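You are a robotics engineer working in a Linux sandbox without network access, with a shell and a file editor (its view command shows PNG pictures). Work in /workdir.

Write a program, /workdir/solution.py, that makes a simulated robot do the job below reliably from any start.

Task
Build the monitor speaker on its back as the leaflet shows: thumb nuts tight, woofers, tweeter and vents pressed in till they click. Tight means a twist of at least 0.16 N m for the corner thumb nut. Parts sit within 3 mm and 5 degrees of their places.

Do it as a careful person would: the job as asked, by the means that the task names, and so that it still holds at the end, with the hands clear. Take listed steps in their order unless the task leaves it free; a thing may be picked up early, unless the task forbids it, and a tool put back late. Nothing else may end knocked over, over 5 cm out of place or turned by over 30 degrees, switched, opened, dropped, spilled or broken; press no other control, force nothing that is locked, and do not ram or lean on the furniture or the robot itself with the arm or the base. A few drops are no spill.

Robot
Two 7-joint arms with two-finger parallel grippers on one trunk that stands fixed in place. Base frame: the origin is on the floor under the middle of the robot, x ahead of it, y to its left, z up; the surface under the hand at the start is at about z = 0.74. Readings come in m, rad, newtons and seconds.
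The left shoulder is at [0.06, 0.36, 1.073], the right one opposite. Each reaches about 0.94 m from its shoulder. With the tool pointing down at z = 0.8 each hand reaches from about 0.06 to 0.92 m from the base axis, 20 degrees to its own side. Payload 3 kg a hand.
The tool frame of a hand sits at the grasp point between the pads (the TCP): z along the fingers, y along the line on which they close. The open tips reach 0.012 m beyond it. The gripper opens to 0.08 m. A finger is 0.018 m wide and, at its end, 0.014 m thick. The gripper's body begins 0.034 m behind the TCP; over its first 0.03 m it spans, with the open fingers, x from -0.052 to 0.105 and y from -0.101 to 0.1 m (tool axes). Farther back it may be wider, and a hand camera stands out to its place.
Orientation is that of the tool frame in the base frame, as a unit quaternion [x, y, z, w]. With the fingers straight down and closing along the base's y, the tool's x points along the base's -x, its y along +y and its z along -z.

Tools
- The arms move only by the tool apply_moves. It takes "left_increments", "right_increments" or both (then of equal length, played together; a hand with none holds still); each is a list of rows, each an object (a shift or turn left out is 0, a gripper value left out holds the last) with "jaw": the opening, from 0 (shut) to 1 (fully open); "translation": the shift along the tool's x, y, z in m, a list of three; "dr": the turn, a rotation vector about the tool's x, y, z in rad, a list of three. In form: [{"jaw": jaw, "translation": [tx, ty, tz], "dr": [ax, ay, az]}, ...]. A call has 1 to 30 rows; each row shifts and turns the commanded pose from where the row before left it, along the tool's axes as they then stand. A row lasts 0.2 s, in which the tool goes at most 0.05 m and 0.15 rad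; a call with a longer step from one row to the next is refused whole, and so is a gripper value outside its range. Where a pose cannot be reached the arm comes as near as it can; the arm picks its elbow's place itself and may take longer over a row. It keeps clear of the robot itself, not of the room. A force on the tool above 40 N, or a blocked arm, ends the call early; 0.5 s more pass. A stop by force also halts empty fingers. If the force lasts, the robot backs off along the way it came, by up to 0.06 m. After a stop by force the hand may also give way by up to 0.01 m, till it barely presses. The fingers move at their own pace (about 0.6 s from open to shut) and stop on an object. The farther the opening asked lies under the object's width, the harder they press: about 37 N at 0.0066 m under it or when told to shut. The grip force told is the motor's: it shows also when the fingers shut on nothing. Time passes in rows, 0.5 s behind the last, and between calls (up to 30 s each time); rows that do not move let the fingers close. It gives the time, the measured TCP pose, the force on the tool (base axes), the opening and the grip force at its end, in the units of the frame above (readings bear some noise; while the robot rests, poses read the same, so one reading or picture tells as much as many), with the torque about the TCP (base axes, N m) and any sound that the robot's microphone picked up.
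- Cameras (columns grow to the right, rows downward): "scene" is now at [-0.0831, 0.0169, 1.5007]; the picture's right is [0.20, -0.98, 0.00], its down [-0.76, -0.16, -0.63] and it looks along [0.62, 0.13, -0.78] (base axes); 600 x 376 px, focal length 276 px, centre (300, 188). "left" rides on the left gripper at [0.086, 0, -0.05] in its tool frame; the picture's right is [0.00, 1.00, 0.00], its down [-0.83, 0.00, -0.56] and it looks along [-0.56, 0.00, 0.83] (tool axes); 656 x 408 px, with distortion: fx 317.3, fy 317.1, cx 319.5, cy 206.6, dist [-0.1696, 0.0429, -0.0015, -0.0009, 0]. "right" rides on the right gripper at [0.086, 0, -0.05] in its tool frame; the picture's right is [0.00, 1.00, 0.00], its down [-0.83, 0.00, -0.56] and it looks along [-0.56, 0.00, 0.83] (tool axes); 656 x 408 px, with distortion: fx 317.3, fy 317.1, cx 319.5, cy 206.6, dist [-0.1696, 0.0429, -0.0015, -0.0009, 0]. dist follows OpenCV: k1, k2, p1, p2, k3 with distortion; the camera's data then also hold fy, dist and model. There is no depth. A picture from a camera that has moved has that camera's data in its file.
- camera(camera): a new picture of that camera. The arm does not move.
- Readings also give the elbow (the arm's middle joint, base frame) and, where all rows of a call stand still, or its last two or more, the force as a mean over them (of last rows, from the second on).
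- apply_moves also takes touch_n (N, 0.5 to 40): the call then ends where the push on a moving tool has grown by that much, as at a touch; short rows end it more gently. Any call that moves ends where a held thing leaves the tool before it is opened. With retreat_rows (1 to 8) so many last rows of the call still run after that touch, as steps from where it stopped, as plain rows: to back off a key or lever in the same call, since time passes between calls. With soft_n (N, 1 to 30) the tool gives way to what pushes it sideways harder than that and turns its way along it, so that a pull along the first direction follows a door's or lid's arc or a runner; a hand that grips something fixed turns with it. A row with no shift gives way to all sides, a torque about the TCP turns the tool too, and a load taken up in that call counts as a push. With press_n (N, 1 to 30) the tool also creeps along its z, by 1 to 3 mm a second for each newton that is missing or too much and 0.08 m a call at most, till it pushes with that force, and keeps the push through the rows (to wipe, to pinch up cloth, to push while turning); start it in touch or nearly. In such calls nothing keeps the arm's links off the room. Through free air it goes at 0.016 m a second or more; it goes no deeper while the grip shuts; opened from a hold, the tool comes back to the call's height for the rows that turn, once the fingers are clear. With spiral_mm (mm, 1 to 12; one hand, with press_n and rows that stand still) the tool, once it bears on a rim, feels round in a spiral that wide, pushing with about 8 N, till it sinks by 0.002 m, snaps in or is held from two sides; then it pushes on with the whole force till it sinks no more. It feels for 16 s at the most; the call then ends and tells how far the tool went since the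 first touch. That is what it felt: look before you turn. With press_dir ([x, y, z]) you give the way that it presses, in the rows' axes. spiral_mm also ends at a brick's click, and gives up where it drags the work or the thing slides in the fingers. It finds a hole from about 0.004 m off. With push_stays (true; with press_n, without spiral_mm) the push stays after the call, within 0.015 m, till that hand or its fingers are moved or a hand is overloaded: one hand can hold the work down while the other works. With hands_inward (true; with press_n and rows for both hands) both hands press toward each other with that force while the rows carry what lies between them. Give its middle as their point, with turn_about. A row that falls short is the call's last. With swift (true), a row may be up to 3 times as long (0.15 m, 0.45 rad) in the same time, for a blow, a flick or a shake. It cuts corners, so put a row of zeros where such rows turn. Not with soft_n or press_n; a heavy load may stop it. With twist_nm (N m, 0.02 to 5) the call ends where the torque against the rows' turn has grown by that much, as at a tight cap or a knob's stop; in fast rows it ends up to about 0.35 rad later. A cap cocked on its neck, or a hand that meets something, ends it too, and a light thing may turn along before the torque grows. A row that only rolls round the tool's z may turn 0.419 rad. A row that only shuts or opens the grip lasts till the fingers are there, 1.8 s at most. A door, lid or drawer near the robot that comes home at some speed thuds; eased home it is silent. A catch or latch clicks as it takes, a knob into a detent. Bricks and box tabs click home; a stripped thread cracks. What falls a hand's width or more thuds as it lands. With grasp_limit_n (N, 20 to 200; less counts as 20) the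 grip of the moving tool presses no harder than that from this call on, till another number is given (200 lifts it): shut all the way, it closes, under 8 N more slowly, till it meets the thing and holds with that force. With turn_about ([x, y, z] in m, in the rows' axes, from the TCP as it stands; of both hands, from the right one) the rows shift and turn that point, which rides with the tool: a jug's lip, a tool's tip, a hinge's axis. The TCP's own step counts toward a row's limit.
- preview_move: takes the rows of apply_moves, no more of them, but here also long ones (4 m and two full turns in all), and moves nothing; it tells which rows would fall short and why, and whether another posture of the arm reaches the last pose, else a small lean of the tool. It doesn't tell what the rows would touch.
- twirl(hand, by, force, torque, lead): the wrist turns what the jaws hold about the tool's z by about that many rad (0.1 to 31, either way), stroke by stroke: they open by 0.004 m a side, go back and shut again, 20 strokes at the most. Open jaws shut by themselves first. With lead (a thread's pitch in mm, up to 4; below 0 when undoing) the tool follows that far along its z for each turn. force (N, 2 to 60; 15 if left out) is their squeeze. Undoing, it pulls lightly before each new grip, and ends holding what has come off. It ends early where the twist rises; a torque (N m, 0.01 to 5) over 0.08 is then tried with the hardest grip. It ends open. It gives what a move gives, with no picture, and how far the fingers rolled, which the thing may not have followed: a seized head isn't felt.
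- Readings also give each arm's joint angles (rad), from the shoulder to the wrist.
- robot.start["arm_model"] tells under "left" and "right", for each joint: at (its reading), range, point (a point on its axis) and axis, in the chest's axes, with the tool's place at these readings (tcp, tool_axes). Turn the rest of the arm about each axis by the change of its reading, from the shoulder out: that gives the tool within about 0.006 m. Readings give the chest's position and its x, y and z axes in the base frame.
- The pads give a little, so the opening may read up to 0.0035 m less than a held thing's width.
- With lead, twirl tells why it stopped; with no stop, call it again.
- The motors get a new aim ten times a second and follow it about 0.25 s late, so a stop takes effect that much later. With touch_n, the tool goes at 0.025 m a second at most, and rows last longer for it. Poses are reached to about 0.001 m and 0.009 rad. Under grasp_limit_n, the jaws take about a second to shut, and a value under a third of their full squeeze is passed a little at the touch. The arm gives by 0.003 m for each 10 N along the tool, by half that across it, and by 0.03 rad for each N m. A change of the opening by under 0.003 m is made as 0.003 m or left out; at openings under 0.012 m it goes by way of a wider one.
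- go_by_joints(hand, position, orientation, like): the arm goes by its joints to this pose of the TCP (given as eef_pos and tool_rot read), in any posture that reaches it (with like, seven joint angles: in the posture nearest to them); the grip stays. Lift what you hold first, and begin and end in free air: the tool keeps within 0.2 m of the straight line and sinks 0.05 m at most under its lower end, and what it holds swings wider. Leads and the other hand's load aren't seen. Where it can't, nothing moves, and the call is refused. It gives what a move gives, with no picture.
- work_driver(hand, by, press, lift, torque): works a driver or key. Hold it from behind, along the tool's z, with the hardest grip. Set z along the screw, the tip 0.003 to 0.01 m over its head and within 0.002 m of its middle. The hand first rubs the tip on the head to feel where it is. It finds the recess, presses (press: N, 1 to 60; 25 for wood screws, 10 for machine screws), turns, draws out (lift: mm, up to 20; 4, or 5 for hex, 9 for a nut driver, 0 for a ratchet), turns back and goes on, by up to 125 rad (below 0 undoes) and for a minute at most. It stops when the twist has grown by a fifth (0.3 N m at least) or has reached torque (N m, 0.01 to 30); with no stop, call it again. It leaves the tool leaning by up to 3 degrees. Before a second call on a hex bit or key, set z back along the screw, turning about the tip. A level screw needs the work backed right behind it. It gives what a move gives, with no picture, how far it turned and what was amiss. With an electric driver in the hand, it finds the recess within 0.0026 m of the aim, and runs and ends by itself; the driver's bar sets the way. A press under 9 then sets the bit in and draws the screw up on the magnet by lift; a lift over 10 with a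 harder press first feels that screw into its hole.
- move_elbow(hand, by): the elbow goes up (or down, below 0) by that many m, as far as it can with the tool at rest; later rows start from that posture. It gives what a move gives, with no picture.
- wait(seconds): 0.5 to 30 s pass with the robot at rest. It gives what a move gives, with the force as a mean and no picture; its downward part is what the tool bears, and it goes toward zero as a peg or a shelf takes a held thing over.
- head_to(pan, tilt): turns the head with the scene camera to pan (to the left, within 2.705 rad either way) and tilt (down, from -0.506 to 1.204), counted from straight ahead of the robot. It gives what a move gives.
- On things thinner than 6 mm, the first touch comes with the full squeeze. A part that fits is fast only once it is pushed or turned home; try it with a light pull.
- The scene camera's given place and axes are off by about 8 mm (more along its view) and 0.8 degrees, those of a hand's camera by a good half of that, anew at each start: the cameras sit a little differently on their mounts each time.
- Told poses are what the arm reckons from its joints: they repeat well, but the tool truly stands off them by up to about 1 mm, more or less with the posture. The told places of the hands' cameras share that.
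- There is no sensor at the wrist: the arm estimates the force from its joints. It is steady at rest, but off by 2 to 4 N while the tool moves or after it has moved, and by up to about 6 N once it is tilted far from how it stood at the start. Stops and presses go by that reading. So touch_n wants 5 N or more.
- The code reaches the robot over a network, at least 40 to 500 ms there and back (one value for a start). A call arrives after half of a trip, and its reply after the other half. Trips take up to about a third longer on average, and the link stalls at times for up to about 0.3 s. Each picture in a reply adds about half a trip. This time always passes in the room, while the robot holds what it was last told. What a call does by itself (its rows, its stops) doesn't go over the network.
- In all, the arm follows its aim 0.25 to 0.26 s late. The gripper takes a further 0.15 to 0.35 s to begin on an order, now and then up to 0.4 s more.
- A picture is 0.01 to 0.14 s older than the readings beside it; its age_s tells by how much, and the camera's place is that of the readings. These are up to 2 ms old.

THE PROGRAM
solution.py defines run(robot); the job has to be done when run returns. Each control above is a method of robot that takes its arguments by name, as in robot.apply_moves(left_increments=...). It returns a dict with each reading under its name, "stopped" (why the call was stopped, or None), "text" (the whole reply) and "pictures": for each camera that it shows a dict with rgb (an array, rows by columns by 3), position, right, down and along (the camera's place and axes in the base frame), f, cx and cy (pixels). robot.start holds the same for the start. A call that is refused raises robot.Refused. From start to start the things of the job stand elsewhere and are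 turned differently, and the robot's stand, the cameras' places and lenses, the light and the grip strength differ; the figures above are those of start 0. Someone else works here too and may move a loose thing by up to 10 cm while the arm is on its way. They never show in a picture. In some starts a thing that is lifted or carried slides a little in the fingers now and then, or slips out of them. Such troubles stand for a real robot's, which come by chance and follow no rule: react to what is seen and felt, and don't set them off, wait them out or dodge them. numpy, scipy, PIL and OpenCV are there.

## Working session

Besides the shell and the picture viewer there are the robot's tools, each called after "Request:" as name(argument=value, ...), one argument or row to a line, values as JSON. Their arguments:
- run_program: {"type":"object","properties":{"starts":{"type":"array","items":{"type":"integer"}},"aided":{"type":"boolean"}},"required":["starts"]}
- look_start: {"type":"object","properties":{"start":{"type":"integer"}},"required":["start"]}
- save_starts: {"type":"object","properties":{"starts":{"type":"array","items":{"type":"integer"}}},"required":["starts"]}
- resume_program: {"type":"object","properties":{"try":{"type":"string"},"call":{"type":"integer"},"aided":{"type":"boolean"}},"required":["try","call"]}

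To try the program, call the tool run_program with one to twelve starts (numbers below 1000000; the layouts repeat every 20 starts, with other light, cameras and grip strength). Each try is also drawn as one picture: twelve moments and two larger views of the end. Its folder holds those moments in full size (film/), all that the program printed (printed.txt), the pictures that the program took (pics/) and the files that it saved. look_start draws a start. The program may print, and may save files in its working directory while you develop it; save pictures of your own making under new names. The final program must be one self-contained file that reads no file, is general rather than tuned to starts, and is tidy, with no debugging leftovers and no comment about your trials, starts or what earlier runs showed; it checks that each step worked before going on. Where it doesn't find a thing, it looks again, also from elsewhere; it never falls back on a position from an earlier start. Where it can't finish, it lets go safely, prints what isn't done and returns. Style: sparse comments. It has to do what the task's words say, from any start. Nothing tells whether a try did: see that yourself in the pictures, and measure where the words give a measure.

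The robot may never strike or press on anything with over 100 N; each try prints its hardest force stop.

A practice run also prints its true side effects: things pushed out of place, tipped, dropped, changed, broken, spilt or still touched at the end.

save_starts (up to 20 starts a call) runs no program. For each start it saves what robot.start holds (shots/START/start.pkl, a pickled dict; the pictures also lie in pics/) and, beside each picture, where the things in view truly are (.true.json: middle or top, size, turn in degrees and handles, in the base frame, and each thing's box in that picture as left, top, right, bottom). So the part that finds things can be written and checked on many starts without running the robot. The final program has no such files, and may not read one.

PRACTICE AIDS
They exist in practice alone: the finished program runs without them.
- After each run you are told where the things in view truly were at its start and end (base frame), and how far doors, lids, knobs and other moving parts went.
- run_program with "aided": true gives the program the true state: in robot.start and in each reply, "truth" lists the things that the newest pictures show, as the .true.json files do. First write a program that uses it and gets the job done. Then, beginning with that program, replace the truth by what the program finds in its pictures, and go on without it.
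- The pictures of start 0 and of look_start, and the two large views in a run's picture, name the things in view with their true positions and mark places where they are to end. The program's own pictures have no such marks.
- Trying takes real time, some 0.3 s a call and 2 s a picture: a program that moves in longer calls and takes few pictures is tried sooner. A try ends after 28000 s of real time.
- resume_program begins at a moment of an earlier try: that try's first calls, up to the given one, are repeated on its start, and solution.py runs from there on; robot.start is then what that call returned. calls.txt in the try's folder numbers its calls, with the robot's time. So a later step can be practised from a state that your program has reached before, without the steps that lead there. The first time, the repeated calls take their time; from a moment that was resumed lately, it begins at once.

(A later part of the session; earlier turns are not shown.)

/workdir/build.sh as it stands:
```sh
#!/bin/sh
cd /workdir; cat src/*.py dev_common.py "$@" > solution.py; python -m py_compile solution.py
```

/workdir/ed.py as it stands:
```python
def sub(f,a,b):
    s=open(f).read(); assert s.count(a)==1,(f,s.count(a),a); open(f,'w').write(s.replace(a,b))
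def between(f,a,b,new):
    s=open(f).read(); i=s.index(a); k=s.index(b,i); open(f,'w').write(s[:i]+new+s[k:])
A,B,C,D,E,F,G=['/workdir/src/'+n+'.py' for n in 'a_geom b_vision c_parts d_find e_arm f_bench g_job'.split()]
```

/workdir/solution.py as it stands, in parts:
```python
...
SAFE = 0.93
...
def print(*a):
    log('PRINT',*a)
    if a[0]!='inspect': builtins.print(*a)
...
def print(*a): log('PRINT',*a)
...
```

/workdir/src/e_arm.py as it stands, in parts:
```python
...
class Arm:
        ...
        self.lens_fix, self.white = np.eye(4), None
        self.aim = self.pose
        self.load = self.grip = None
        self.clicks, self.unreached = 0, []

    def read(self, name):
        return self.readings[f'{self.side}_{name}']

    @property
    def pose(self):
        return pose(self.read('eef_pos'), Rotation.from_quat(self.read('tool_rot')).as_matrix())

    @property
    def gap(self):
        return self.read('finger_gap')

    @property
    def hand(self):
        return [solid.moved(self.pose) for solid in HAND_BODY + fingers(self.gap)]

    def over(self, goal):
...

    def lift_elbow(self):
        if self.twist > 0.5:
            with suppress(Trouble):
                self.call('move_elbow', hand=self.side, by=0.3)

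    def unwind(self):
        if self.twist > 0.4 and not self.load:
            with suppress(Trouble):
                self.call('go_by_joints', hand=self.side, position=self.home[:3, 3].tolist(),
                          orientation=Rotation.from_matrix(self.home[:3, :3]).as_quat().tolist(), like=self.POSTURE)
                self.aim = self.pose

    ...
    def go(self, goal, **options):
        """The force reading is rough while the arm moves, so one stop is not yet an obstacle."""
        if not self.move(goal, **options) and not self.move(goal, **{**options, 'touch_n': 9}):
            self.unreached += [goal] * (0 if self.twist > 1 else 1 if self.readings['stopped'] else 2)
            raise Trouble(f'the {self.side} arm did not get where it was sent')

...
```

```bash
cd /workdir && python - <<'E'
from ed import *
sub(E,'''    def lift_elbow(self):''','''    @property
    def wrist_flipped(self):
        return abs(self.read('joint angles')[4]) > 2

    def lift_elbow(self):''')
sub(E,"        if self.twist > 0.4 and not self.load:","        if (self.twist > 0.4 or self.wrist_flipped) and not self.load:")
sub(E,'''            self.unreached += [goal] * (0 if self.twist > 1 else 1 if self.readings['stopped'] else 2)
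''','''            if self.twist < 1 and not self.wrist_flipped:
                self.unreached += [goal] * (1 if self.readings['stopped'] else 2)
            elif self.pose[2, 3] > SAFE - 0.01:
                self.unwind()
''')
E
grep -n "^SAFE\|SAFE *=\|SAFE," src/*.py | head -3; sed -n '/    def call(/,/def play/p' src/e_arm.py; awk 'length>120{print FILENAME": "FNR}' src/*.py; ./build.sh; python t_lint.py | grep -v "unused arg"; cat src/*.py > solution.py; python -c "import solution; print(solution.SAFE)"; grep -n "open(\|pickle\|/workdir\|trial\|start [0-9]" solution.py; rm -rf src_bak_060; cp -r src src_bak_060; head -20 solution.py
```

```text
src/f_bench.py:5:SAFE = 0.93
    def call(self, control, **arguments):
        try:
            reply = getattr(self.robot, control)(**arguments)
        except self.robot.Refused as refusal:
            raise Trouble(f'{control} was refused: {refusal}')
        self.readings.update(reply)
        self.clicks += 'snap' in reply['text']
        if self.load:
            self.load.T = self.pose @ inv(self.grip.T)
            if not self.holds(self.grip):
                lost, self.load, self.aim = self.load, None, self.pose
                lost.state = 'lost'
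                raise Trouble(f'the {lost.part.name} slipped out of the fingers')
        return reply

    def play(self, rows, **options):
0.93
"""Builds the monitor speaker on its back, step by step as the leaflet shows."""
from contextlib import contextmanager, suppress
from functools import cached_property, lru_cache
from itertools import islice, product

import cv2
import numpy as np
from scipy.optimize import linear_sum_assignment
from scipy.spatial import ConvexHull, KDTree
from scipy.spatial.transform import Rotation

DEG = np.pi / 180
MM = 1e-3
UP = np.array([0.0, 0.0, 1.0])
DOWN = np.diag([-1.0, 1.0, -1.0])
TABLE = 0.74


# ---------------------------------------------------------------- geometry
```

```bash
cd /workdir && sed -n 1,10p src/f_bench.py; python - <<'E'
from ed import *
sub(F,"SAFE = 0.93\n","")
sub(A,"TABLE = 0.74\n","TABLE = 0.74\nSAFE = 0.93\n")
E
sed -n 1,10p src/f_bench.py; cat src/*.py > solution.py; python -c "import solution; print(solution.SAFE)"
```

```text
# ---------------------------------------------------------------- the table and what lies on it

SAFE = 0.93
SURVEY = ((0.43, 0.36, 1.03), (0.62, 0.36, 1.0), (0.62, 0.09, 1.0), (0.43, 0.09, 1.03))


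def overlook(x, y, z):
    return upright([x, y, z], 0, [0, 15 * DEG, 0])


# ---------------------------------------------------------------- the table and what lies on it

SURVEY = ((0.43, 0.36, 1.03), (0.62, 0.36, 1.0), (0.62, 0.09, 1.0), (0.43, 0.09, 1.03))


def overlook(x, y, z):
    return upright([x, y, z], 0, [0, 15 * DEG, 0])

0.93
```

Request:
run_program(
  starts=[243,244,246,247,249,250,252,253,255,257,258,259],
)

```text
start 243: the program ran to its end; ended at 1668 s after 708 calls; force stops 0; side effects: none; picture: runs/060_start243/film.png
truly, at the start (base frame, m): speaker frame middle [0.634, 0.0, 0.792], turned -4.0 degrees; crossover board middle [0.412, -0.199, 0.75], turned 103.0 degrees; damping pad middle [0.454, 0.18, 0.755], turned -23.0 degrees; damping pad middle [0.62, 0.136, 0.755], turned 25.0 degrees; long side board middle [0.638, 0.301, 0.783], turned -83.0 degrees; long side board middle [0.683, 0.306, 0.783], turned -83.0 degrees; short side board middle [0.586, 0.352, 0.783], turned -83.0 degrees; short side board middle [0.601, 0.237, 0.783], turned -83.0 degrees; front baffle middle [0.434, -0.014, 0.758], turned -89.0 degrees; corner thumb nut middle [0.431, -0.29, 0.747], turned 92.0 degrees; corner thumb nut middle [0.333, -0.009, 0.747], turned -166.0 degrees; corner thumb nut middle [0.65, -0.342, 0.747], turned -86.0 degrees; corner thumb nut middle [0.333, -0.22, 0.747], turned -8.0 degrees; tweeter middle [0.348, -0.296, 0.752], turned -135.0 degrees; bass vent middle [0.322, -0.113, 0.751], turned 168.0 degrees; bass vent middle [0.707, -0.165, 0.751], turned 179.0 degrees
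truly, at the end (base frame, m): speaker frame middle [0.635, 0.004, 0.792], turned -8.0 degrees; long side board middle [0.628, -0.044, 0.789], turned -8.0 degrees; long side board middle [0.641, 0.052, 0.789], turned -8.0 degrees; short side board middle [0.532, 0.018, 0.789], turned -98.0 degrees; short side board middle [0.738, -0.01, 0.789], turned -98.0 degrees; front baffle middle [0.635, 0.004, 0.828], turned -8.0 degrees; corner thumb nut middle [0.732, -0.059, 0.84], turned 125.0 degrees; corner thumb nut middle [0.539, 0.066, 0.84], turned 98.0 degrees; corner thumb nut middle [0.525, -0.031, 0.84], turned -85.0 degrees; corner thumb nut middle [0.745, 0.038, 0.84], turned -46.0 degrees; tweeter middle [0.635, 0.004, 0.829], turned -91.0 degrees; bass vent middle [0.629, -0.032, 0.822], turned 97.0 degrees; bass vent middle [0.64, 0.039, 0.822], turned -82.0 degrees; woofer middle [0.696, -0.005, 0.822], turned 100.0 degrees; woofer middle [0.573, 0.013, 0.822], turned 44.0 degrees; white piano key middle [0.423, -0.615, 0.752], turned -88.0 degrees
the speaker is built

start 244: the program ran to its end; ended at 1577 s after 690 calls; force stops 0; side effects: none; picture: runs/060_start244/film.png
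truly, at the start (base frame, m): speaker frame middle [0.628, 0.034, 0.792], turned 173.0 degrees; crossover board middle [0.444, -0.211, 0.75], turned -2.0 degrees; damping pad middle [0.698, 0.254, 0.755], turned -166.0 degrees; damping pad middle [0.386, 0.202, 0.755], turned -65.0 degrees; long side board middle [0.565, 0.3, 0.783], turned -94.0 degrees; long side board middle [0.61, 0.297, 0.783], turned -94.0 degrees; short side board middle [0.523, 0.36, 0.783], turned -94.0 degrees; short side board middle [0.516, 0.245, 0.783], turned -94.0 degrees; front baffle middle [0.393, 0.009, 0.758], turned -84.0 degrees; corner thumb nut middle [0.643, -0.368, 0.747], turned 44.0 degrees; corner thumb nut middle [0.732, -0.307, 0.747], turned -84.0 degrees; corner thumb nut middle [0.352, -0.346, 0.747], turned -133.0 degrees; corner thumb nut middle [0.432, -0.353, 0.747], turned 158.0 degrees; tweeter middle [0.369, -0.274, 0.752], turned -126.0 degrees; bass vent middle [0.327, -0.192, 0.751], turned -156.0 degrees; bass vent middle [0.504, -0.089, 0.751], turned -58.0 degrees
truly, at the end (base frame, m): speaker frame middle [0.63, 0.035, 0.792], turned 172.0 degrees; long side board middle [0.623, -0.013, 0.789], turned -8.0 degrees; long side board middle [0.636, 0.084, 0.789], turned -8.0 degrees; short side board middle [0.733, 0.021, 0.789], turned -98.0 degrees; short side board middle [0.527, 0.05, 0.789], turned -98.0 degrees; front baffle middle [0.631, 0.036, 0.828], turned -8.0 degrees; corner thumb nut middle [0.726, -0.028, 0.84], turned 56.0 degrees; corner thumb nut middle [0.534, 0.098, 0.84], turned -89.0 degrees; corner thumb nut middle [0.74, 0.069, 0.84], turned -62.0 degrees; corner thumb nut middle [0.52, 0.001, 0.84], turned 165.0 degrees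; tweeter middle [0.631, 0.036, 0.829], turned -90.0 degrees; bass vent middle [0.626, 0.0, 0.822], turned 85.0 degrees; bass vent middle [0.636, 0.071, 0.822], turned -113.0 degrees; woofer middle [0.692, 0.027, 0.822], turned 168.0 degrees; woofer middle [0.569, 0.044, 0.822], turned -84.0 degrees; white piano key middle [0.423, -0.615, 0.752], turned -88.0 degrees
the speaker is built

start 246: the program ran to its end; ended at 1798 s after 850 calls; force stops 1, the hardest at 40 N; side effects: none; picture: runs/060_start246/film.png
truly, at the start (base frame, m): speaker frame middle [0.556, 0.059, 0.792], turned -90.0 degrees; crossover board middle [0.358, -0.164, 0.75], turned 95.0 degrees; damping pad middle [0.46, 0.377, 0.755], turned -57.0 degrees; damping pad middle [0.473, 0.27, 0.755], turned -41.0 degrees; long side board middle [0.61, 0.325, 0.783], turned -80.0 degrees; long side board middle [0.655, 0.333, 0.783], turned -80.0 degrees; short side board middle [0.555, 0.374, 0.783], turned -80.0 degrees; short side board middle [0.577, 0.26, 0.783], turned -80.0 degrees; front baffle middle [0.407, 0.08, 0.758], turned -90.0 degrees; corner thumb nut middle [0.645, -0.352, 0.747], turned 28.0 degrees; corner thumb nut middle [0.505, -0.127, 0.747], turned 14.0 degrees; corner thumb nut middle [0.588, -0.163, 0.747], turned -13.0 degrees; corner thumb nut middle [0.437, -0.368, 0.747], turned -107.0 degrees; tweeter middle [0.757, -0.129, 0.752], turned -128.0 degrees; bass vent middle [0.388, -0.075, 0.751], turned -15.0 degrees; bass vent middle [0.666, -0.188, 0.751], turned 119.0 degrees
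truly, at the end (base frame, m): speaker frame middle [0.555, 0.053, 0.792], turned -93.0 degrees; long side board middle [0.506, 0.055, 0.789], turned -93.0 degrees; short side board middle [0.56, 0.157, 0.789], turned -3.0 degrees; short side board middle [0.551, -0.051, 0.789], turned -2.0 degrees; front baffle middle [0.555, 0.053, 0.828], turned -93.0 degrees; corner thumb nut middle [0.599, -0.053, 0.84], turned 31.0 degrees; corner thumb nut middle [0.51, 0.159, 0.84], turned -21.0 degrees; corner thumb nut middle [0.608, 0.155, 0.84], turned -23.0 degrees; corner thumb nut middle [0.501, -0.049, 0.84], turned -110.0 degrees; tweeter middle [0.555, 0.053, 0.829], turned -124.0 degrees; bass vent middle [0.591, 0.051, 0.822], turned -170.0 degrees; bass vent middle [0.519, 0.055, 0.822], turned 161.0 degrees; woofer middle [0.552, -0.009, 0.822], turned -131.0 degrees; woofer middle [0.558, 0.115, 0.822], turned -138.0 degrees; white piano key middle [0.423, -0.565, 0.752], turned -88.0 degrees; top panel middle [0.37, -0.74, 0.758], turned -90.0 degrees
damping pad: it does not sit right
damping pad: the damping pad slipped out of the fingers
bass vent: the bass vent slipped out of the fingers
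bass vent: the bass vent slipped out of the fingers
bass vent: the bass vent slipped out of the fingers
the speaker is built

start 247: the program ran to its end; ended at 1565 s after 722 calls; force stops 0; side effects: none; picture: runs/060_start247/film.png
truly, at the start (base frame, m): speaker frame middle [0.677, -0.041, 0.792], turned 121.0 degrees; crossover board middle [0.459, -0.166, 0.75], turned -78.0 degrees; damping pad middle [0.384, 0.273, 0.755], turned -59.0 degrees; damping pad middle [0.522, 0.257, 0.755], turned 23.0 degrees; long side board middle [0.654, 0.221, 0.783], turned -84.0 degrees; long side board middle [0.699, 0.226, 0.783], turned -84.0 degrees; short side board middle [0.604, 0.275, 0.783], turned -84.0 degrees; short side board middle [0.615, 0.159, 0.783], turned -84.0 degrees; front baffle middle [0.462, 0.011, 0.758], turned -105.0 degrees; corner thumb nut middle [0.643, -0.224, 0.747], turned 167.0 degrees; corner thumb nut middle [0.511, -0.262, 0.747], turned 31.0 degrees; corner thumb nut middle [0.479, -0.324, 0.747], turned 6.0 degrees; corner thumb nut middle [0.685, -0.384, 0.747], turned 155.0 degrees; tweeter middle [0.585, -0.214, 0.752], turned 62.0 degrees; bass vent middle [0.517, -0.468, 0.751], turned 98.0 degrees; bass vent middle [0.392, -0.269, 0.751], turned -48.0 degrees
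truly, at the end (base frame, m): speaker frame middle [0.674, -0.06, 0.792], turned 112.0 degrees; crossover board middle [0.674, -0.06, 0.764], turned -68.0 degrees; damping pad middle [0.697, -0.116, 0.769], turned -68.0 degrees; damping pad middle [0.652, -0.003, 0.769], turned -69.0 degrees; long side board middle [0.628, -0.077, 0.789], turned -69.0 degrees; short side board middle [0.636, 0.036, 0.789], turned -159.0 degrees; short side board middle [0.712, -0.156, 0.789], turned -158.0 degrees; front baffle middle [0.674, -0.061, 0.828], turned 112.0 degrees; corner thumb nut middle [0.758, -0.139, 0.84], turned 115.0 degrees; corner thumb nut middle [0.667, -0.175, 0.84], turned 8.0 degrees; corner thumb nut middle [0.59, 0.018, 0.84], turned -119.0 degrees; tweeter middle [0.674, -0.061, 0.829], turned 66.0 degrees; bass vent middle [0.64, -0.075, 0.822], turned -147.0 degrees; bass vent middle [0.707, -0.048, 0.822], turned -172.0 degrees; woofer middle [0.651, -0.004, 0.822], turned 87.0 degrees; woofer middle [0.697, -0.119, 0.822], turned -114.0 degrees
thumb nut: the thumb nut slipped out of the fingers
the speaker is built

start 249: the program ran to its end; ended at 1514 s after 674 calls; force stops 0; side effects: none; picture: runs/060_start249/film.png
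truly, at the start (base frame, m): speaker frame middle [0.612, 0.069, 0.792], turned -87.0 degrees; crossover board middle [0.654, -0.215, 0.75], turned 80.0 degrees; damping pad middle [0.547, 0.435, 0.755], turned -177.0 degrees; damping pad middle [0.499, 0.353, 0.755], turned 116.0 degrees; long side board middle [0.703, 0.32, 0.783], turned -105.0 degrees; long side board middle [0.747, 0.309, 0.783], turned -105.0 degrees; short side board middle [0.674, 0.388, 0.783], turned -105.0 degrees; short side board middle [0.645, 0.276, 0.783], turned -105.0 degrees; front baffle middle [0.442, 0.112, 0.758], turned -96.0 degrees; corner thumb nut middle [0.458, -0.141, 0.747], turned -96.0 degrees; corner thumb nut middle [0.731, -0.323, 0.747], turned 116.0 degrees; corner thumb nut middle [0.375, -0.12, 0.747], turned 51.0 degrees; corner thumb nut middle [0.671, -0.091, 0.747], turned 127.0 degrees; tweeter middle [0.736, -0.089, 0.752], turned -37.0 degrees; bass vent middle [0.398, -0.192, 0.751], turned 3.0 degrees; bass vent middle [0.656, -0.318, 0.751], turned -140.0 degrees
truly, at the end (base frame, m): speaker frame middle [0.614, 0.063, 0.792], turned -89.0 degrees; long side board middle [0.566, 0.064, 0.789], turned -89.0 degrees; short side board middle [0.613, 0.168, 0.789], turned 0.0 degrees; short side board middle [0.616, -0.04, 0.789], turned 1.0 degrees; front baffle middle [0.615, 0.063, 0.828], turned -90.0 degrees; corner thumb nut middle [0.662, 0.168, 0.84], turned -111.0 degrees; corner thumb nut middle [0.665, -0.04, 0.84], turned 134.0 degrees; corner thumb nut middle [0.564, 0.167, 0.84], turned 96.0 degrees; corner thumb nut middle [0.567, -0.041, 0.84], turned 104.0 degrees; tweeter middle [0.615, 0.063, 0.829], turned 37.0 degrees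; bass vent middle [0.579, 0.063, 0.822], turned -173.0 degrees; bass vent middle [0.651, 0.063, 0.822], turned -14.0 degrees; woofer middle [0.615, 0.001, 0.822], turned -169.0 degrees; woofer middle [0.614, 0.125, 0.822], turned 95.0 degrees; top panel middle [0.42, -0.74, 0.758], turned -90.0 degrees; white piano key middle [0.473, -0.565, 0.752], turned -88.0 degrees
the speaker is built

start 250: the program ran to its end; ended at 1462 s after 652 calls; force stops 0; side effects: none; picture: runs/060_start250/film.png
truly, at the start (base frame, m): speaker frame middle [0.624, 0.191, 0.792], turned -153.0 degrees; crossover board middle [0.417, -0.09, 0.75], turned 86.0 degrees; damping pad middle [0.424, 0.488, 0.755], turned 56.0 degrees; damping pad middle [0.368, 0.372, 0.755], turned -149.0 degrees; long side board middle [0.615, 0.435, 0.783], turned -79.0 degrees; long side board middle [0.659, 0.444, 0.783], turned -79.0 degrees; short side board middle [0.559, 0.483, 0.783], turned -79.0 degrees; short side board middle [0.582, 0.369, 0.783], turned -79.0 degrees; front baffle middle [0.411, 0.178, 0.758], turned -86.0 degrees; corner thumb nut middle [0.624, -0.218, 0.747], turned -47.0 degrees; corner thumb nut middle [0.333, -0.051, 0.747], turned 164.0 degrees; corner thumb nut middle [0.484, -0.235, 0.747], turned -89.0 degrees; corner thumb nut middle [0.389, -0.255, 0.747], turned 134.0 degrees; tweeter middle [0.364, 0.011, 0.752], turned -70.0 degrees; bass vent middle [0.602, -0.002, 0.751], turned -97.0 degrees; bass vent middle [0.375, -0.173, 0.751], turned 6.0 degrees
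truly, at the end (base frame, m): speaker frame middle [0.626, 0.191, 0.792], turned -153.0 degrees; short side board middle [0.534, 0.144, 0.789], turned -63.0 degrees; front baffle middle [0.627, 0.19, 0.828], turned -153.0 degrees; corner thumb nut middle [0.511, 0.188, 0.84], turned -39.0 degrees; corner thumb nut middle [0.741, 0.194, 0.84], turned -118.0 degrees; corner thumb nut middle [0.555, 0.1, 0.84], turned -70.0 degrees; corner thumb nut middle [0.697, 0.281, 0.84], turned 145.0 degrees; tweeter middle [0.627, 0.19, 0.829], turned -36.0 degrees; bass vent middle [0.61, 0.222, 0.822], turned -64.0 degrees; bass vent middle [0.643, 0.158, 0.822], turned -78.0 degrees; woofer middle [0.682, 0.218, 0.822], turned 141.0 degrees; woofer middle [0.571, 0.162, 0.822], turned -76.0 degrees; top panel middle [0.37, -0.64, 0.758], turned -90.0 degrees; contact board middle [0.452, -0.64, 0.745], turned -90.0 degrees; white piano key middle [0.423, -0.465, 0.752], turned -88.0 degrees; black piano key middle [0.443, -0.413, 0.752], turned -90.0 degrees
the speaker is built

start 252: the program ran to its end; ended at 1581 s after 693 calls; force stops 0; side effects: none; picture: runs/060_start252/film.png
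truly, at the start (base frame, m): speaker frame middle [0.604, 0.042, 0.792], turned -84.0 degrees; crossover board middle [0.355, -0.215, 0.75], turned -57.0 degrees; damping pad middle [0.45, 0.359, 0.755], turned -15.0 degrees; damping pad middle [0.354, 0.28, 0.755], turned 158.0 degrees; long side board middle [0.587, 0.306, 0.783], turned -86.0 degrees; long side board middle [0.632, 0.309, 0.783], turned -86.0 degrees; short side board middle [0.538, 0.36, 0.783], turned -86.0 degrees; short side board middle [0.547, 0.245, 0.783], turned -86.0 degrees; front baffle middle [0.404, 0.051, 0.758], turned -69.0 degrees; corner thumb nut middle [0.386, -0.378, 0.747], turned -23.0 degrees; corner thumb nut middle [0.434, -0.323, 0.747], turned -34.0 degrees; corner thumb nut middle [0.606, -0.345, 0.747], turned 70.0 degrees; corner thumb nut middle [0.57, -0.184, 0.747], turned 85.0 degrees; tweeter middle [0.42, -0.118, 0.752], turned -177.0 degrees; bass vent middle [0.727, -0.117, 0.751], turned -88.0 degrees; bass vent middle [0.502, -0.174, 0.751], turned 135.0 degrees
truly, at the end (base frame, m): speaker frame middle [0.605, 0.044, 0.792], turned -85.0 degrees; long side board middle [0.557, 0.04, 0.789], turned -85.0 degrees; short side board middle [0.615, -0.059, 0.789], turned 5.0 degrees; front baffle middle [0.606, 0.044, 0.828], turned -85.0 degrees; corner thumb nut middle [0.547, 0.143, 0.84], turned 0.0 degrees; corner thumb nut middle [0.663, -0.056, 0.84], turned -20.0 degrees; corner thumb nut middle [0.566, -0.064, 0.84], turned 80.0 degrees; tweeter middle [0.606, 0.044, 0.829], turned -178.0 degrees; bass vent middle [0.642, 0.047, 0.822], turned -138.0 degrees; bass vent middle [0.57, 0.041, 0.822], turned 17.0 degrees; woofer middle [0.611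, -0.018, 0.822], turned -144.0 degrees; woofer middle [0.601, 0.106, 0.822], turned -56.0 degrees; white piano key middle [0.423, -0.615, 0.752], turned -88.0 degrees; black piano key middle [0.443, -0.563, 0.752], turned -90.0 degrees; black piano key middle [0.443, -0.511, 0.752], turned -91.0 degrees; green knob middle [0.397, -0.455, 0.748], turned 90.0 degrees
the speaker is built

start 253: the program ran to its end; ended at 1692 s after 689 calls; force stops 0; side effects: none; picture: runs/060_start253/film.png
truly, at the start (base frame, m): speaker frame middle [0.573, 0.096, 0.792], turned -89.0 degrees; crossover board middle [0.384, -0.067, 0.75], turned 144.0 degrees; damping pad middle [0.416, 0.363, 0.755], turned -66.0 degrees; damping pad middle [0.688, 0.252, 0.755], turned 17.0 degrees; long side board middle [0.566, 0.341, 0.783], turned -87.0 degrees; long side board middle [0.611, 0.343, 0.783], turned -87.0 degrees; short side board middle [0.518, 0.396, 0.783], turned -87.0 degrees; short side board middle [0.524, 0.28, 0.783], turned -87.0 degrees; front baffle middle [0.383, 0.12, 0.758], turned -95.0 degrees; corner thumb nut middle [0.435, -0.212, 0.747], turned -128.0 degrees; corner thumb nut middle [0.566, -0.051, 0.747], turned -159.0 degrees; corner thumb nut middle [0.365, -0.179, 0.747], turned 109.0 degrees; corner thumb nut middle [0.701, -0.209, 0.747], turned -155.0 degrees; tweeter middle [0.614, -0.136, 0.752], turned -35.0 degrees; bass vent middle [0.681, 0.052, 0.751], turned 136.0 degrees; bass vent middle [0.349, -0.289, 0.751], turned 66.0 degrees
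truly, at the end (base frame, m): speaker frame middle [0.573, 0.094, 0.792], turned -89.0 degrees; long side board middle [0.525, 0.094, 0.789], turned -89.0 degrees; short side board middle [0.576, -0.01, 0.789], turned 1.0 degrees; front baffle middle [0.573, 0.093, 0.828], turned -88.0 degrees; corner thumb nut middle [0.62, 0.199, 0.84], turned -151.0 degrees; corner thumb nut middle [0.527, -0.011, 0.84], turned 125.0 degrees; corner thumb nut middle [0.522, 0.197, 0.84], turned 91.0 degrees; corner thumb nut middle [0.625, -0.009, 0.84], turned -151.0 degrees; tweeter middle [0.573, 0.093, 0.829], turned -9.0 degrees; bass vent middle [0.609, 0.094, 0.822], turned -2.0 degrees; bass vent middle [0.537, 0.092, 0.822], turned -179.0 degrees; woofer middle [0.572, 0.155, 0.822], turned -104.0 degrees; woofer middle [0.575, 0.031, 0.822], turned -118.0 degrees; white piano key middle [0.423, -0.565, 0.752], turned -88.0 degrees; top panel middle [0.37, -0.74, 0.758], turned -90.0 degrees; black piano key middle [0.443, -0.513, 0.752], turned -90.0 degrees
the speaker is built

start 255: the program ran to its end; ended at 1639 s after 694 calls; force stops 0; side effects: none; picture: runs/060_start255/film.png
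truly, at the start (base frame, m): speaker frame middle [0.61, 0.052, 0.792], turned -94.0 degrees; crossover board middle [0.741, -0.314, 0.75], turned 96.0 degrees; damping pad middle [0.427, 0.439, 0.755], turned -96.0 degrees; damping pad middle [0.484, 0.299, 0.755], turned 132.0 degrees; long side board middle [0.65, 0.347, 0.783], turned -80.0 degrees; long side board middle [0.694, 0.354, 0.783], turned -80.0 degrees; short side board middle [0.595, 0.396, 0.783], turned -80.0 degrees; short side board middle [0.615, 0.282, 0.783], turned -80.0 degrees; front baffle middle [0.456, 0.089, 0.758], turned -86.0 degrees; corner thumb nut middle [0.517, -0.305, 0.747], turned 91.0 degrees; corner thumb nut middle [0.397, -0.157, 0.747], turned -37.0 degrees; corner thumb nut middle [0.436, -0.34, 0.747], turned -55.0 degrees; corner thumb nut middle [0.446, -0.231, 0.747], turned -137.0 degrees; tweeter middle [0.403, -0.082, 0.752], turned 41.0 degrees; bass vent middle [0.615, -0.122, 0.751], turned 77.0 degrees; bass vent middle [0.637, -0.207, 0.751], turned -40.0 degrees
truly, at the end (base frame, m): speaker frame middle [0.612, 0.051, 0.792], turned -96.0 degrees; long side board middle [0.661, 0.047, 0.789], turned -96.0 degrees; long side board middle [0.564, 0.057, 0.789], turned -96.0 degrees; short side board middle [0.602, -0.052, 0.789], turned -6.0 degrees; short side board middle [0.623, 0.154, 0.789], turned -6.0 degrees; front baffle middle [0.613, 0.051, 0.828], turned -96.0 degrees; corner thumb nut middle [0.553, -0.048, 0.84], turned 92.0 degrees; corner thumb nut middle [0.671, 0.149, 0.84], turned -50.0 degrees; corner thumb nut middle [0.65, -0.058, 0.84], turned -47.0 degrees; corner thumb nut middle [0.574, 0.159, 0.84], turned -157.0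 degrees; tweeter middle [0.613, 0.051, 0.829], turned 65.0 degrees; bass vent middle [0.577, 0.054, 0.822], turned -51.0 degrees; bass vent middle [0.649, 0.047, 0.822], turned 6.0 degrees; woofer middle [0.607, -0.011, 0.822], turned 159.0 degrees; woofer middle [0.619, 0.112, 0.822], turned -130.0 degrees; top panel middle [0.42, -0.74, 0.758], turned -90.0 degrees
the speaker is built

start 257: the program ran to its end; ended at 1412 s after 660 calls; force stops 0; side effects: none; picture: runs/060_start257/film.png
truly, at the start (base frame, m): speaker frame middle [0.598, 0.111, 0.792], turned -90.0 degrees; crossover board middle [0.443, -0.059, 0.75], turned 106.0 degrees; damping pad middle [0.501, 0.429, 0.755], turned -9.0 degrees; damping pad middle [0.475, 0.327, 0.755], turned 62.0 degrees; long side board middle [0.643, 0.386, 0.783], turned -112.0 degrees; long side board middle [0.685, 0.369, 0.783], turned -112.0 degrees; short side board middle [0.623, 0.457, 0.783], turned -112.0 degrees; short side board middle [0.579, 0.349, 0.783], turned -112.0 degrees; front baffle middle [0.446, 0.148, 0.758], turned -97.0 degrees; corner thumb nut middle [0.511, -0.179, 0.747], turned 38.0 degrees; corner thumb nut middle [0.492, -0.233, 0.747], turned 77.0 degrees; corner thumb nut middle [0.551, -0.061, 0.747], turned -158.0 degrees; corner thumb nut middle [0.413, -0.195, 0.747], turned -66.0 degrees; tweeter middle [0.727, 0.066, 0.752], turned -110.0 degrees; bass vent middle [0.379, -0.132, 0.751], turned -155.0 degrees; bass vent middle [0.567, -0.271, 0.751], turned -158.0 degrees
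truly, at the end (base frame, m): speaker frame middle [0.602, 0.109, 0.792], turned -92.0 degrees; crossover board middle [0.602, 0.109, 0.764], turned 88.0 degrees; damping pad middle [0.604, 0.17, 0.769], turned -93.0 degrees; damping pad middle [0.601, 0.048, 0.769], turned 88.0 degrees; long side board middle [0.553, 0.111, 0.789], turned -92.0 degrees; short side board middle [0.605, 0.213, 0.789], turned -2.0 degrees; short side board middle [0.598, 0.006, 0.789], turned -2.0 degrees; front baffle middle [0.602, 0.109, 0.828], turned -92.0 degrees; corner thumb nut middle [0.655, 0.211, 0.84], turned 77.0 degrees; corner thumb nut middle [0.549, 0.007, 0.84], turned 69.0 degrees; corner thumb nut middle [0.647, 0.003, 0.84], turned 168.0 degrees; corner thumb nut middle [0.557, 0.215, 0.84], turned -79.0 degrees; tweeter middle [0.602, 0.109, 0.829], turned 156.0 degrees; bass vent middle [0.566, 0.11, 0.822], turned 170.0 degrees; bass vent middle [0.638, 0.107, 0.822], turned 172.0 degrees; woofer middle [0.605, 0.171, 0.822], turned 136.0 degrees
the speaker is built

start 258: the program ran to its end; ended at 1723 s after 781 calls; force stops 0; side effects: none; picture: runs/060_start258/film.png
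truly, at the start (base frame, m): speaker frame middle [0.563, 0.19, 0.792], turned -89.0 degrees; crossover board middle [0.393, -0.17, 0.75], turned 164.0 degrees; damping pad middle [0.395, 0.482, 0.755], turned 158.0 degrees; damping pad middle [0.395, 0.351, 0.755], turned 27.0 degrees; long side board middle [0.608, 0.439, 0.783], turned -102.0 degrees; long side board middle [0.652, 0.43, 0.783], turned -102.0 degrees; short side board middle [0.576, 0.505, 0.783], turned -102.0 degrees; short side board middle [0.552, 0.391, 0.783], turned -102.0 degrees; front baffle middle [0.393, 0.166, 0.758], turned -74.0 degrees; corner thumb nut middle [0.574, -0.143, 0.747], turned -105.0 degrees; corner thumb nut middle [0.6, 0.035, 0.747], turned 141.0 degrees; corner thumb nut middle [0.664, -0.081, 0.747], turned -138.0 degrees; corner thumb nut middle [0.392, -0.011, 0.747], turned 156.0 degrees; tweeter middle [0.695, -0.175, 0.752], turned -168.0 degrees; bass vent middle [0.656, 0.128, 0.751], turned 89.0 degrees; bass vent middle [0.526, 0.027, 0.751], turned 33.0 degrees
truly, at the end (base frame, m): speaker frame middle [0.56, 0.189, 0.792], turned -90.0 degrees; long side board middle [0.511, 0.19, 0.789], turned -90.0 degrees; short side board middle [0.56, 0.292, 0.789], turned -1.0 degrees; front baffle middle [0.56, 0.188, 0.828], turned -91.0 degrees; corner thumb nut middle [0.608, 0.084, 0.84], turned -88.0 degrees; corner thumb nut middle [0.609, 0.292, 0.84], turned 67.0 degrees; corner thumb nut middle [0.51, 0.085, 0.84], turned 134.0 degrees; corner thumb nut middle [0.511, 0.293, 0.84], turned 123.0 degrees; tweeter middle [0.56, 0.188, 0.829], turned -137.0 degrees; bass vent middle [0.524, 0.189, 0.822], turned 165.0 degrees; bass vent middle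 [0.596, 0.188, 0.822], turned -137.0 degrees; woofer middle [0.559, 0.126, 0.822], turned 174.0 degrees; woofer middle [0.561, 0.25, 0.822], turned 113.0 degrees; top panel middle [0.37, -0.64, 0.758], turned -90.0 degrees; contact board middle [0.452, -0.64, 0.745], turned -90.0 degrees; white piano key middle [0.423, -0.465, 0.752], turned -88.0 degrees
damping pad: it does not sit right
the speaker is built

start 259: the program ran to its end; ended at 1600 s after 723 calls; force stops 0; side effects: none; picture: runs/060_start259/film.png
truly, at the start (base frame, m): speaker frame middle [0.608, 0.117, 0.792], turned -88.0 degrees; crossover board middle [0.745, 0.089, 0.75], turned 44.0 degrees; damping pad middle [0.484, 0.369, 0.755], turned 30.0 degrees; damping pad middle [0.391, 0.346, 0.755], turned 64.0 degrees; long side board middle [0.721, 0.402, 0.783], turned -93.0 degrees; long side board middle [0.766, 0.4, 0.783], turned -93.0 degrees; short side board middle [0.679, 0.463, 0.783], turned -93.0 degrees; short side board middle [0.673, 0.347, 0.783], turned -93.0 degrees; front baffle middle [0.446, 0.143, 0.758], turned -88.0 degrees; corner thumb nut middle [0.717, -0.175, 0.747], turned -1.0 degrees; corner thumb nut middle [0.638, -0.148, 0.747], turned -34.0 degrees; corner thumb nut middle [0.557, -0.062, 0.747], turned 20.0 degrees; corner thumb nut middle [0.492, -0.181, 0.747], turned -21.0 degrees; tweeter middle [0.69, -0.045, 0.752], turned 3.0 degrees; bass vent middle [0.483, -0.296, 0.751], turned -48.0 degrees; bass vent middle [0.75, -0.049, 0.751], turned -30.0 degrees
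truly, at the end (base frame, m): speaker frame middle [0.613, 0.115, 0.792], turned -92.0 degrees; long side board middle [0.565, 0.118, 0.789], turned -92.0 degrees; short side board middle [0.617, 0.219, 0.789], turned -2.0 degrees; short side board middle [0.61, 0.012, 0.789], turned -2.0 degrees; front baffle middle [0.614, 0.115, 0.828], turned -92.0 degrees; corner thumb nut middle [0.561, 0.013, 0.84], turned 2.0 degrees; corner thumb nut middle [0.659, 0.01, 0.84], turned -38.0 degrees; corner thumb nut middle [0.568, 0.221, 0.84], turned -8.0 degrees; corner thumb nut middle [0.666, 0.217, 0.84], turned -15.0 degrees; tweeter middle [0.614, 0.115, 0.829], turned -74.0 degrees; bass vent middle [0.65, 0.114, 0.822], turned 99.0 degrees; bass vent middle [0.578, 0.116, 0.822], turned -19.0 degrees; woofer middle [0.616, 0.177, 0.822], turned 60.0 degrees; woofer middle [0.612, 0.053, 0.822], turned 0.0 degrees; top panel middle [0.42, -0.69, 0.758], turned -90.0 degrees; panel rest middle [0.42, -0.69, 0.747], turned -90.0 degrees
bass vent: the bass vent slipped out of the fingers
the speaker is built
```

```bash
cd /workdir && cp solution.py solution_060.py && python - <<'E'
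from PIL import Image, ImageDraw
import glob
runs=sorted(glob.glob('runs/060_start*')); print(sorted(glob.glob(runs[0]+'/film/*'))[-3:], len(glob.glob(runs[0]+'/pics/*.png')))
S=Image.new('RGB',(4*400,3*300))
for i,r in enumerate(runs):
    f=sorted(glob.glob(r+'/film/*.png'))
    im=Image.open(r+'/film.png'); w,h=im.size
    f=[x for x in f if 'scene' in x or True][-1]
    im=Image.open(f).convert('RGB'); w,h=im.size
    c=im.crop((int(w*.36),int(h*.3),int(w*.72),int(h*.73))).resize((400,300),Image.LANCZOS); ImageDraw.Draw(c).text((4,4),r[-3:],fill='yellow'); S.paste(c,(i%4*400,i//4*300))
S.save('v/end060.png')
E
```

```text
['runs/060_start243/film/09_1201s.png', 'runs/060_start243/film/10_1410s.png', 'runs/060_start243/film/11_1668s.png'] 106
```

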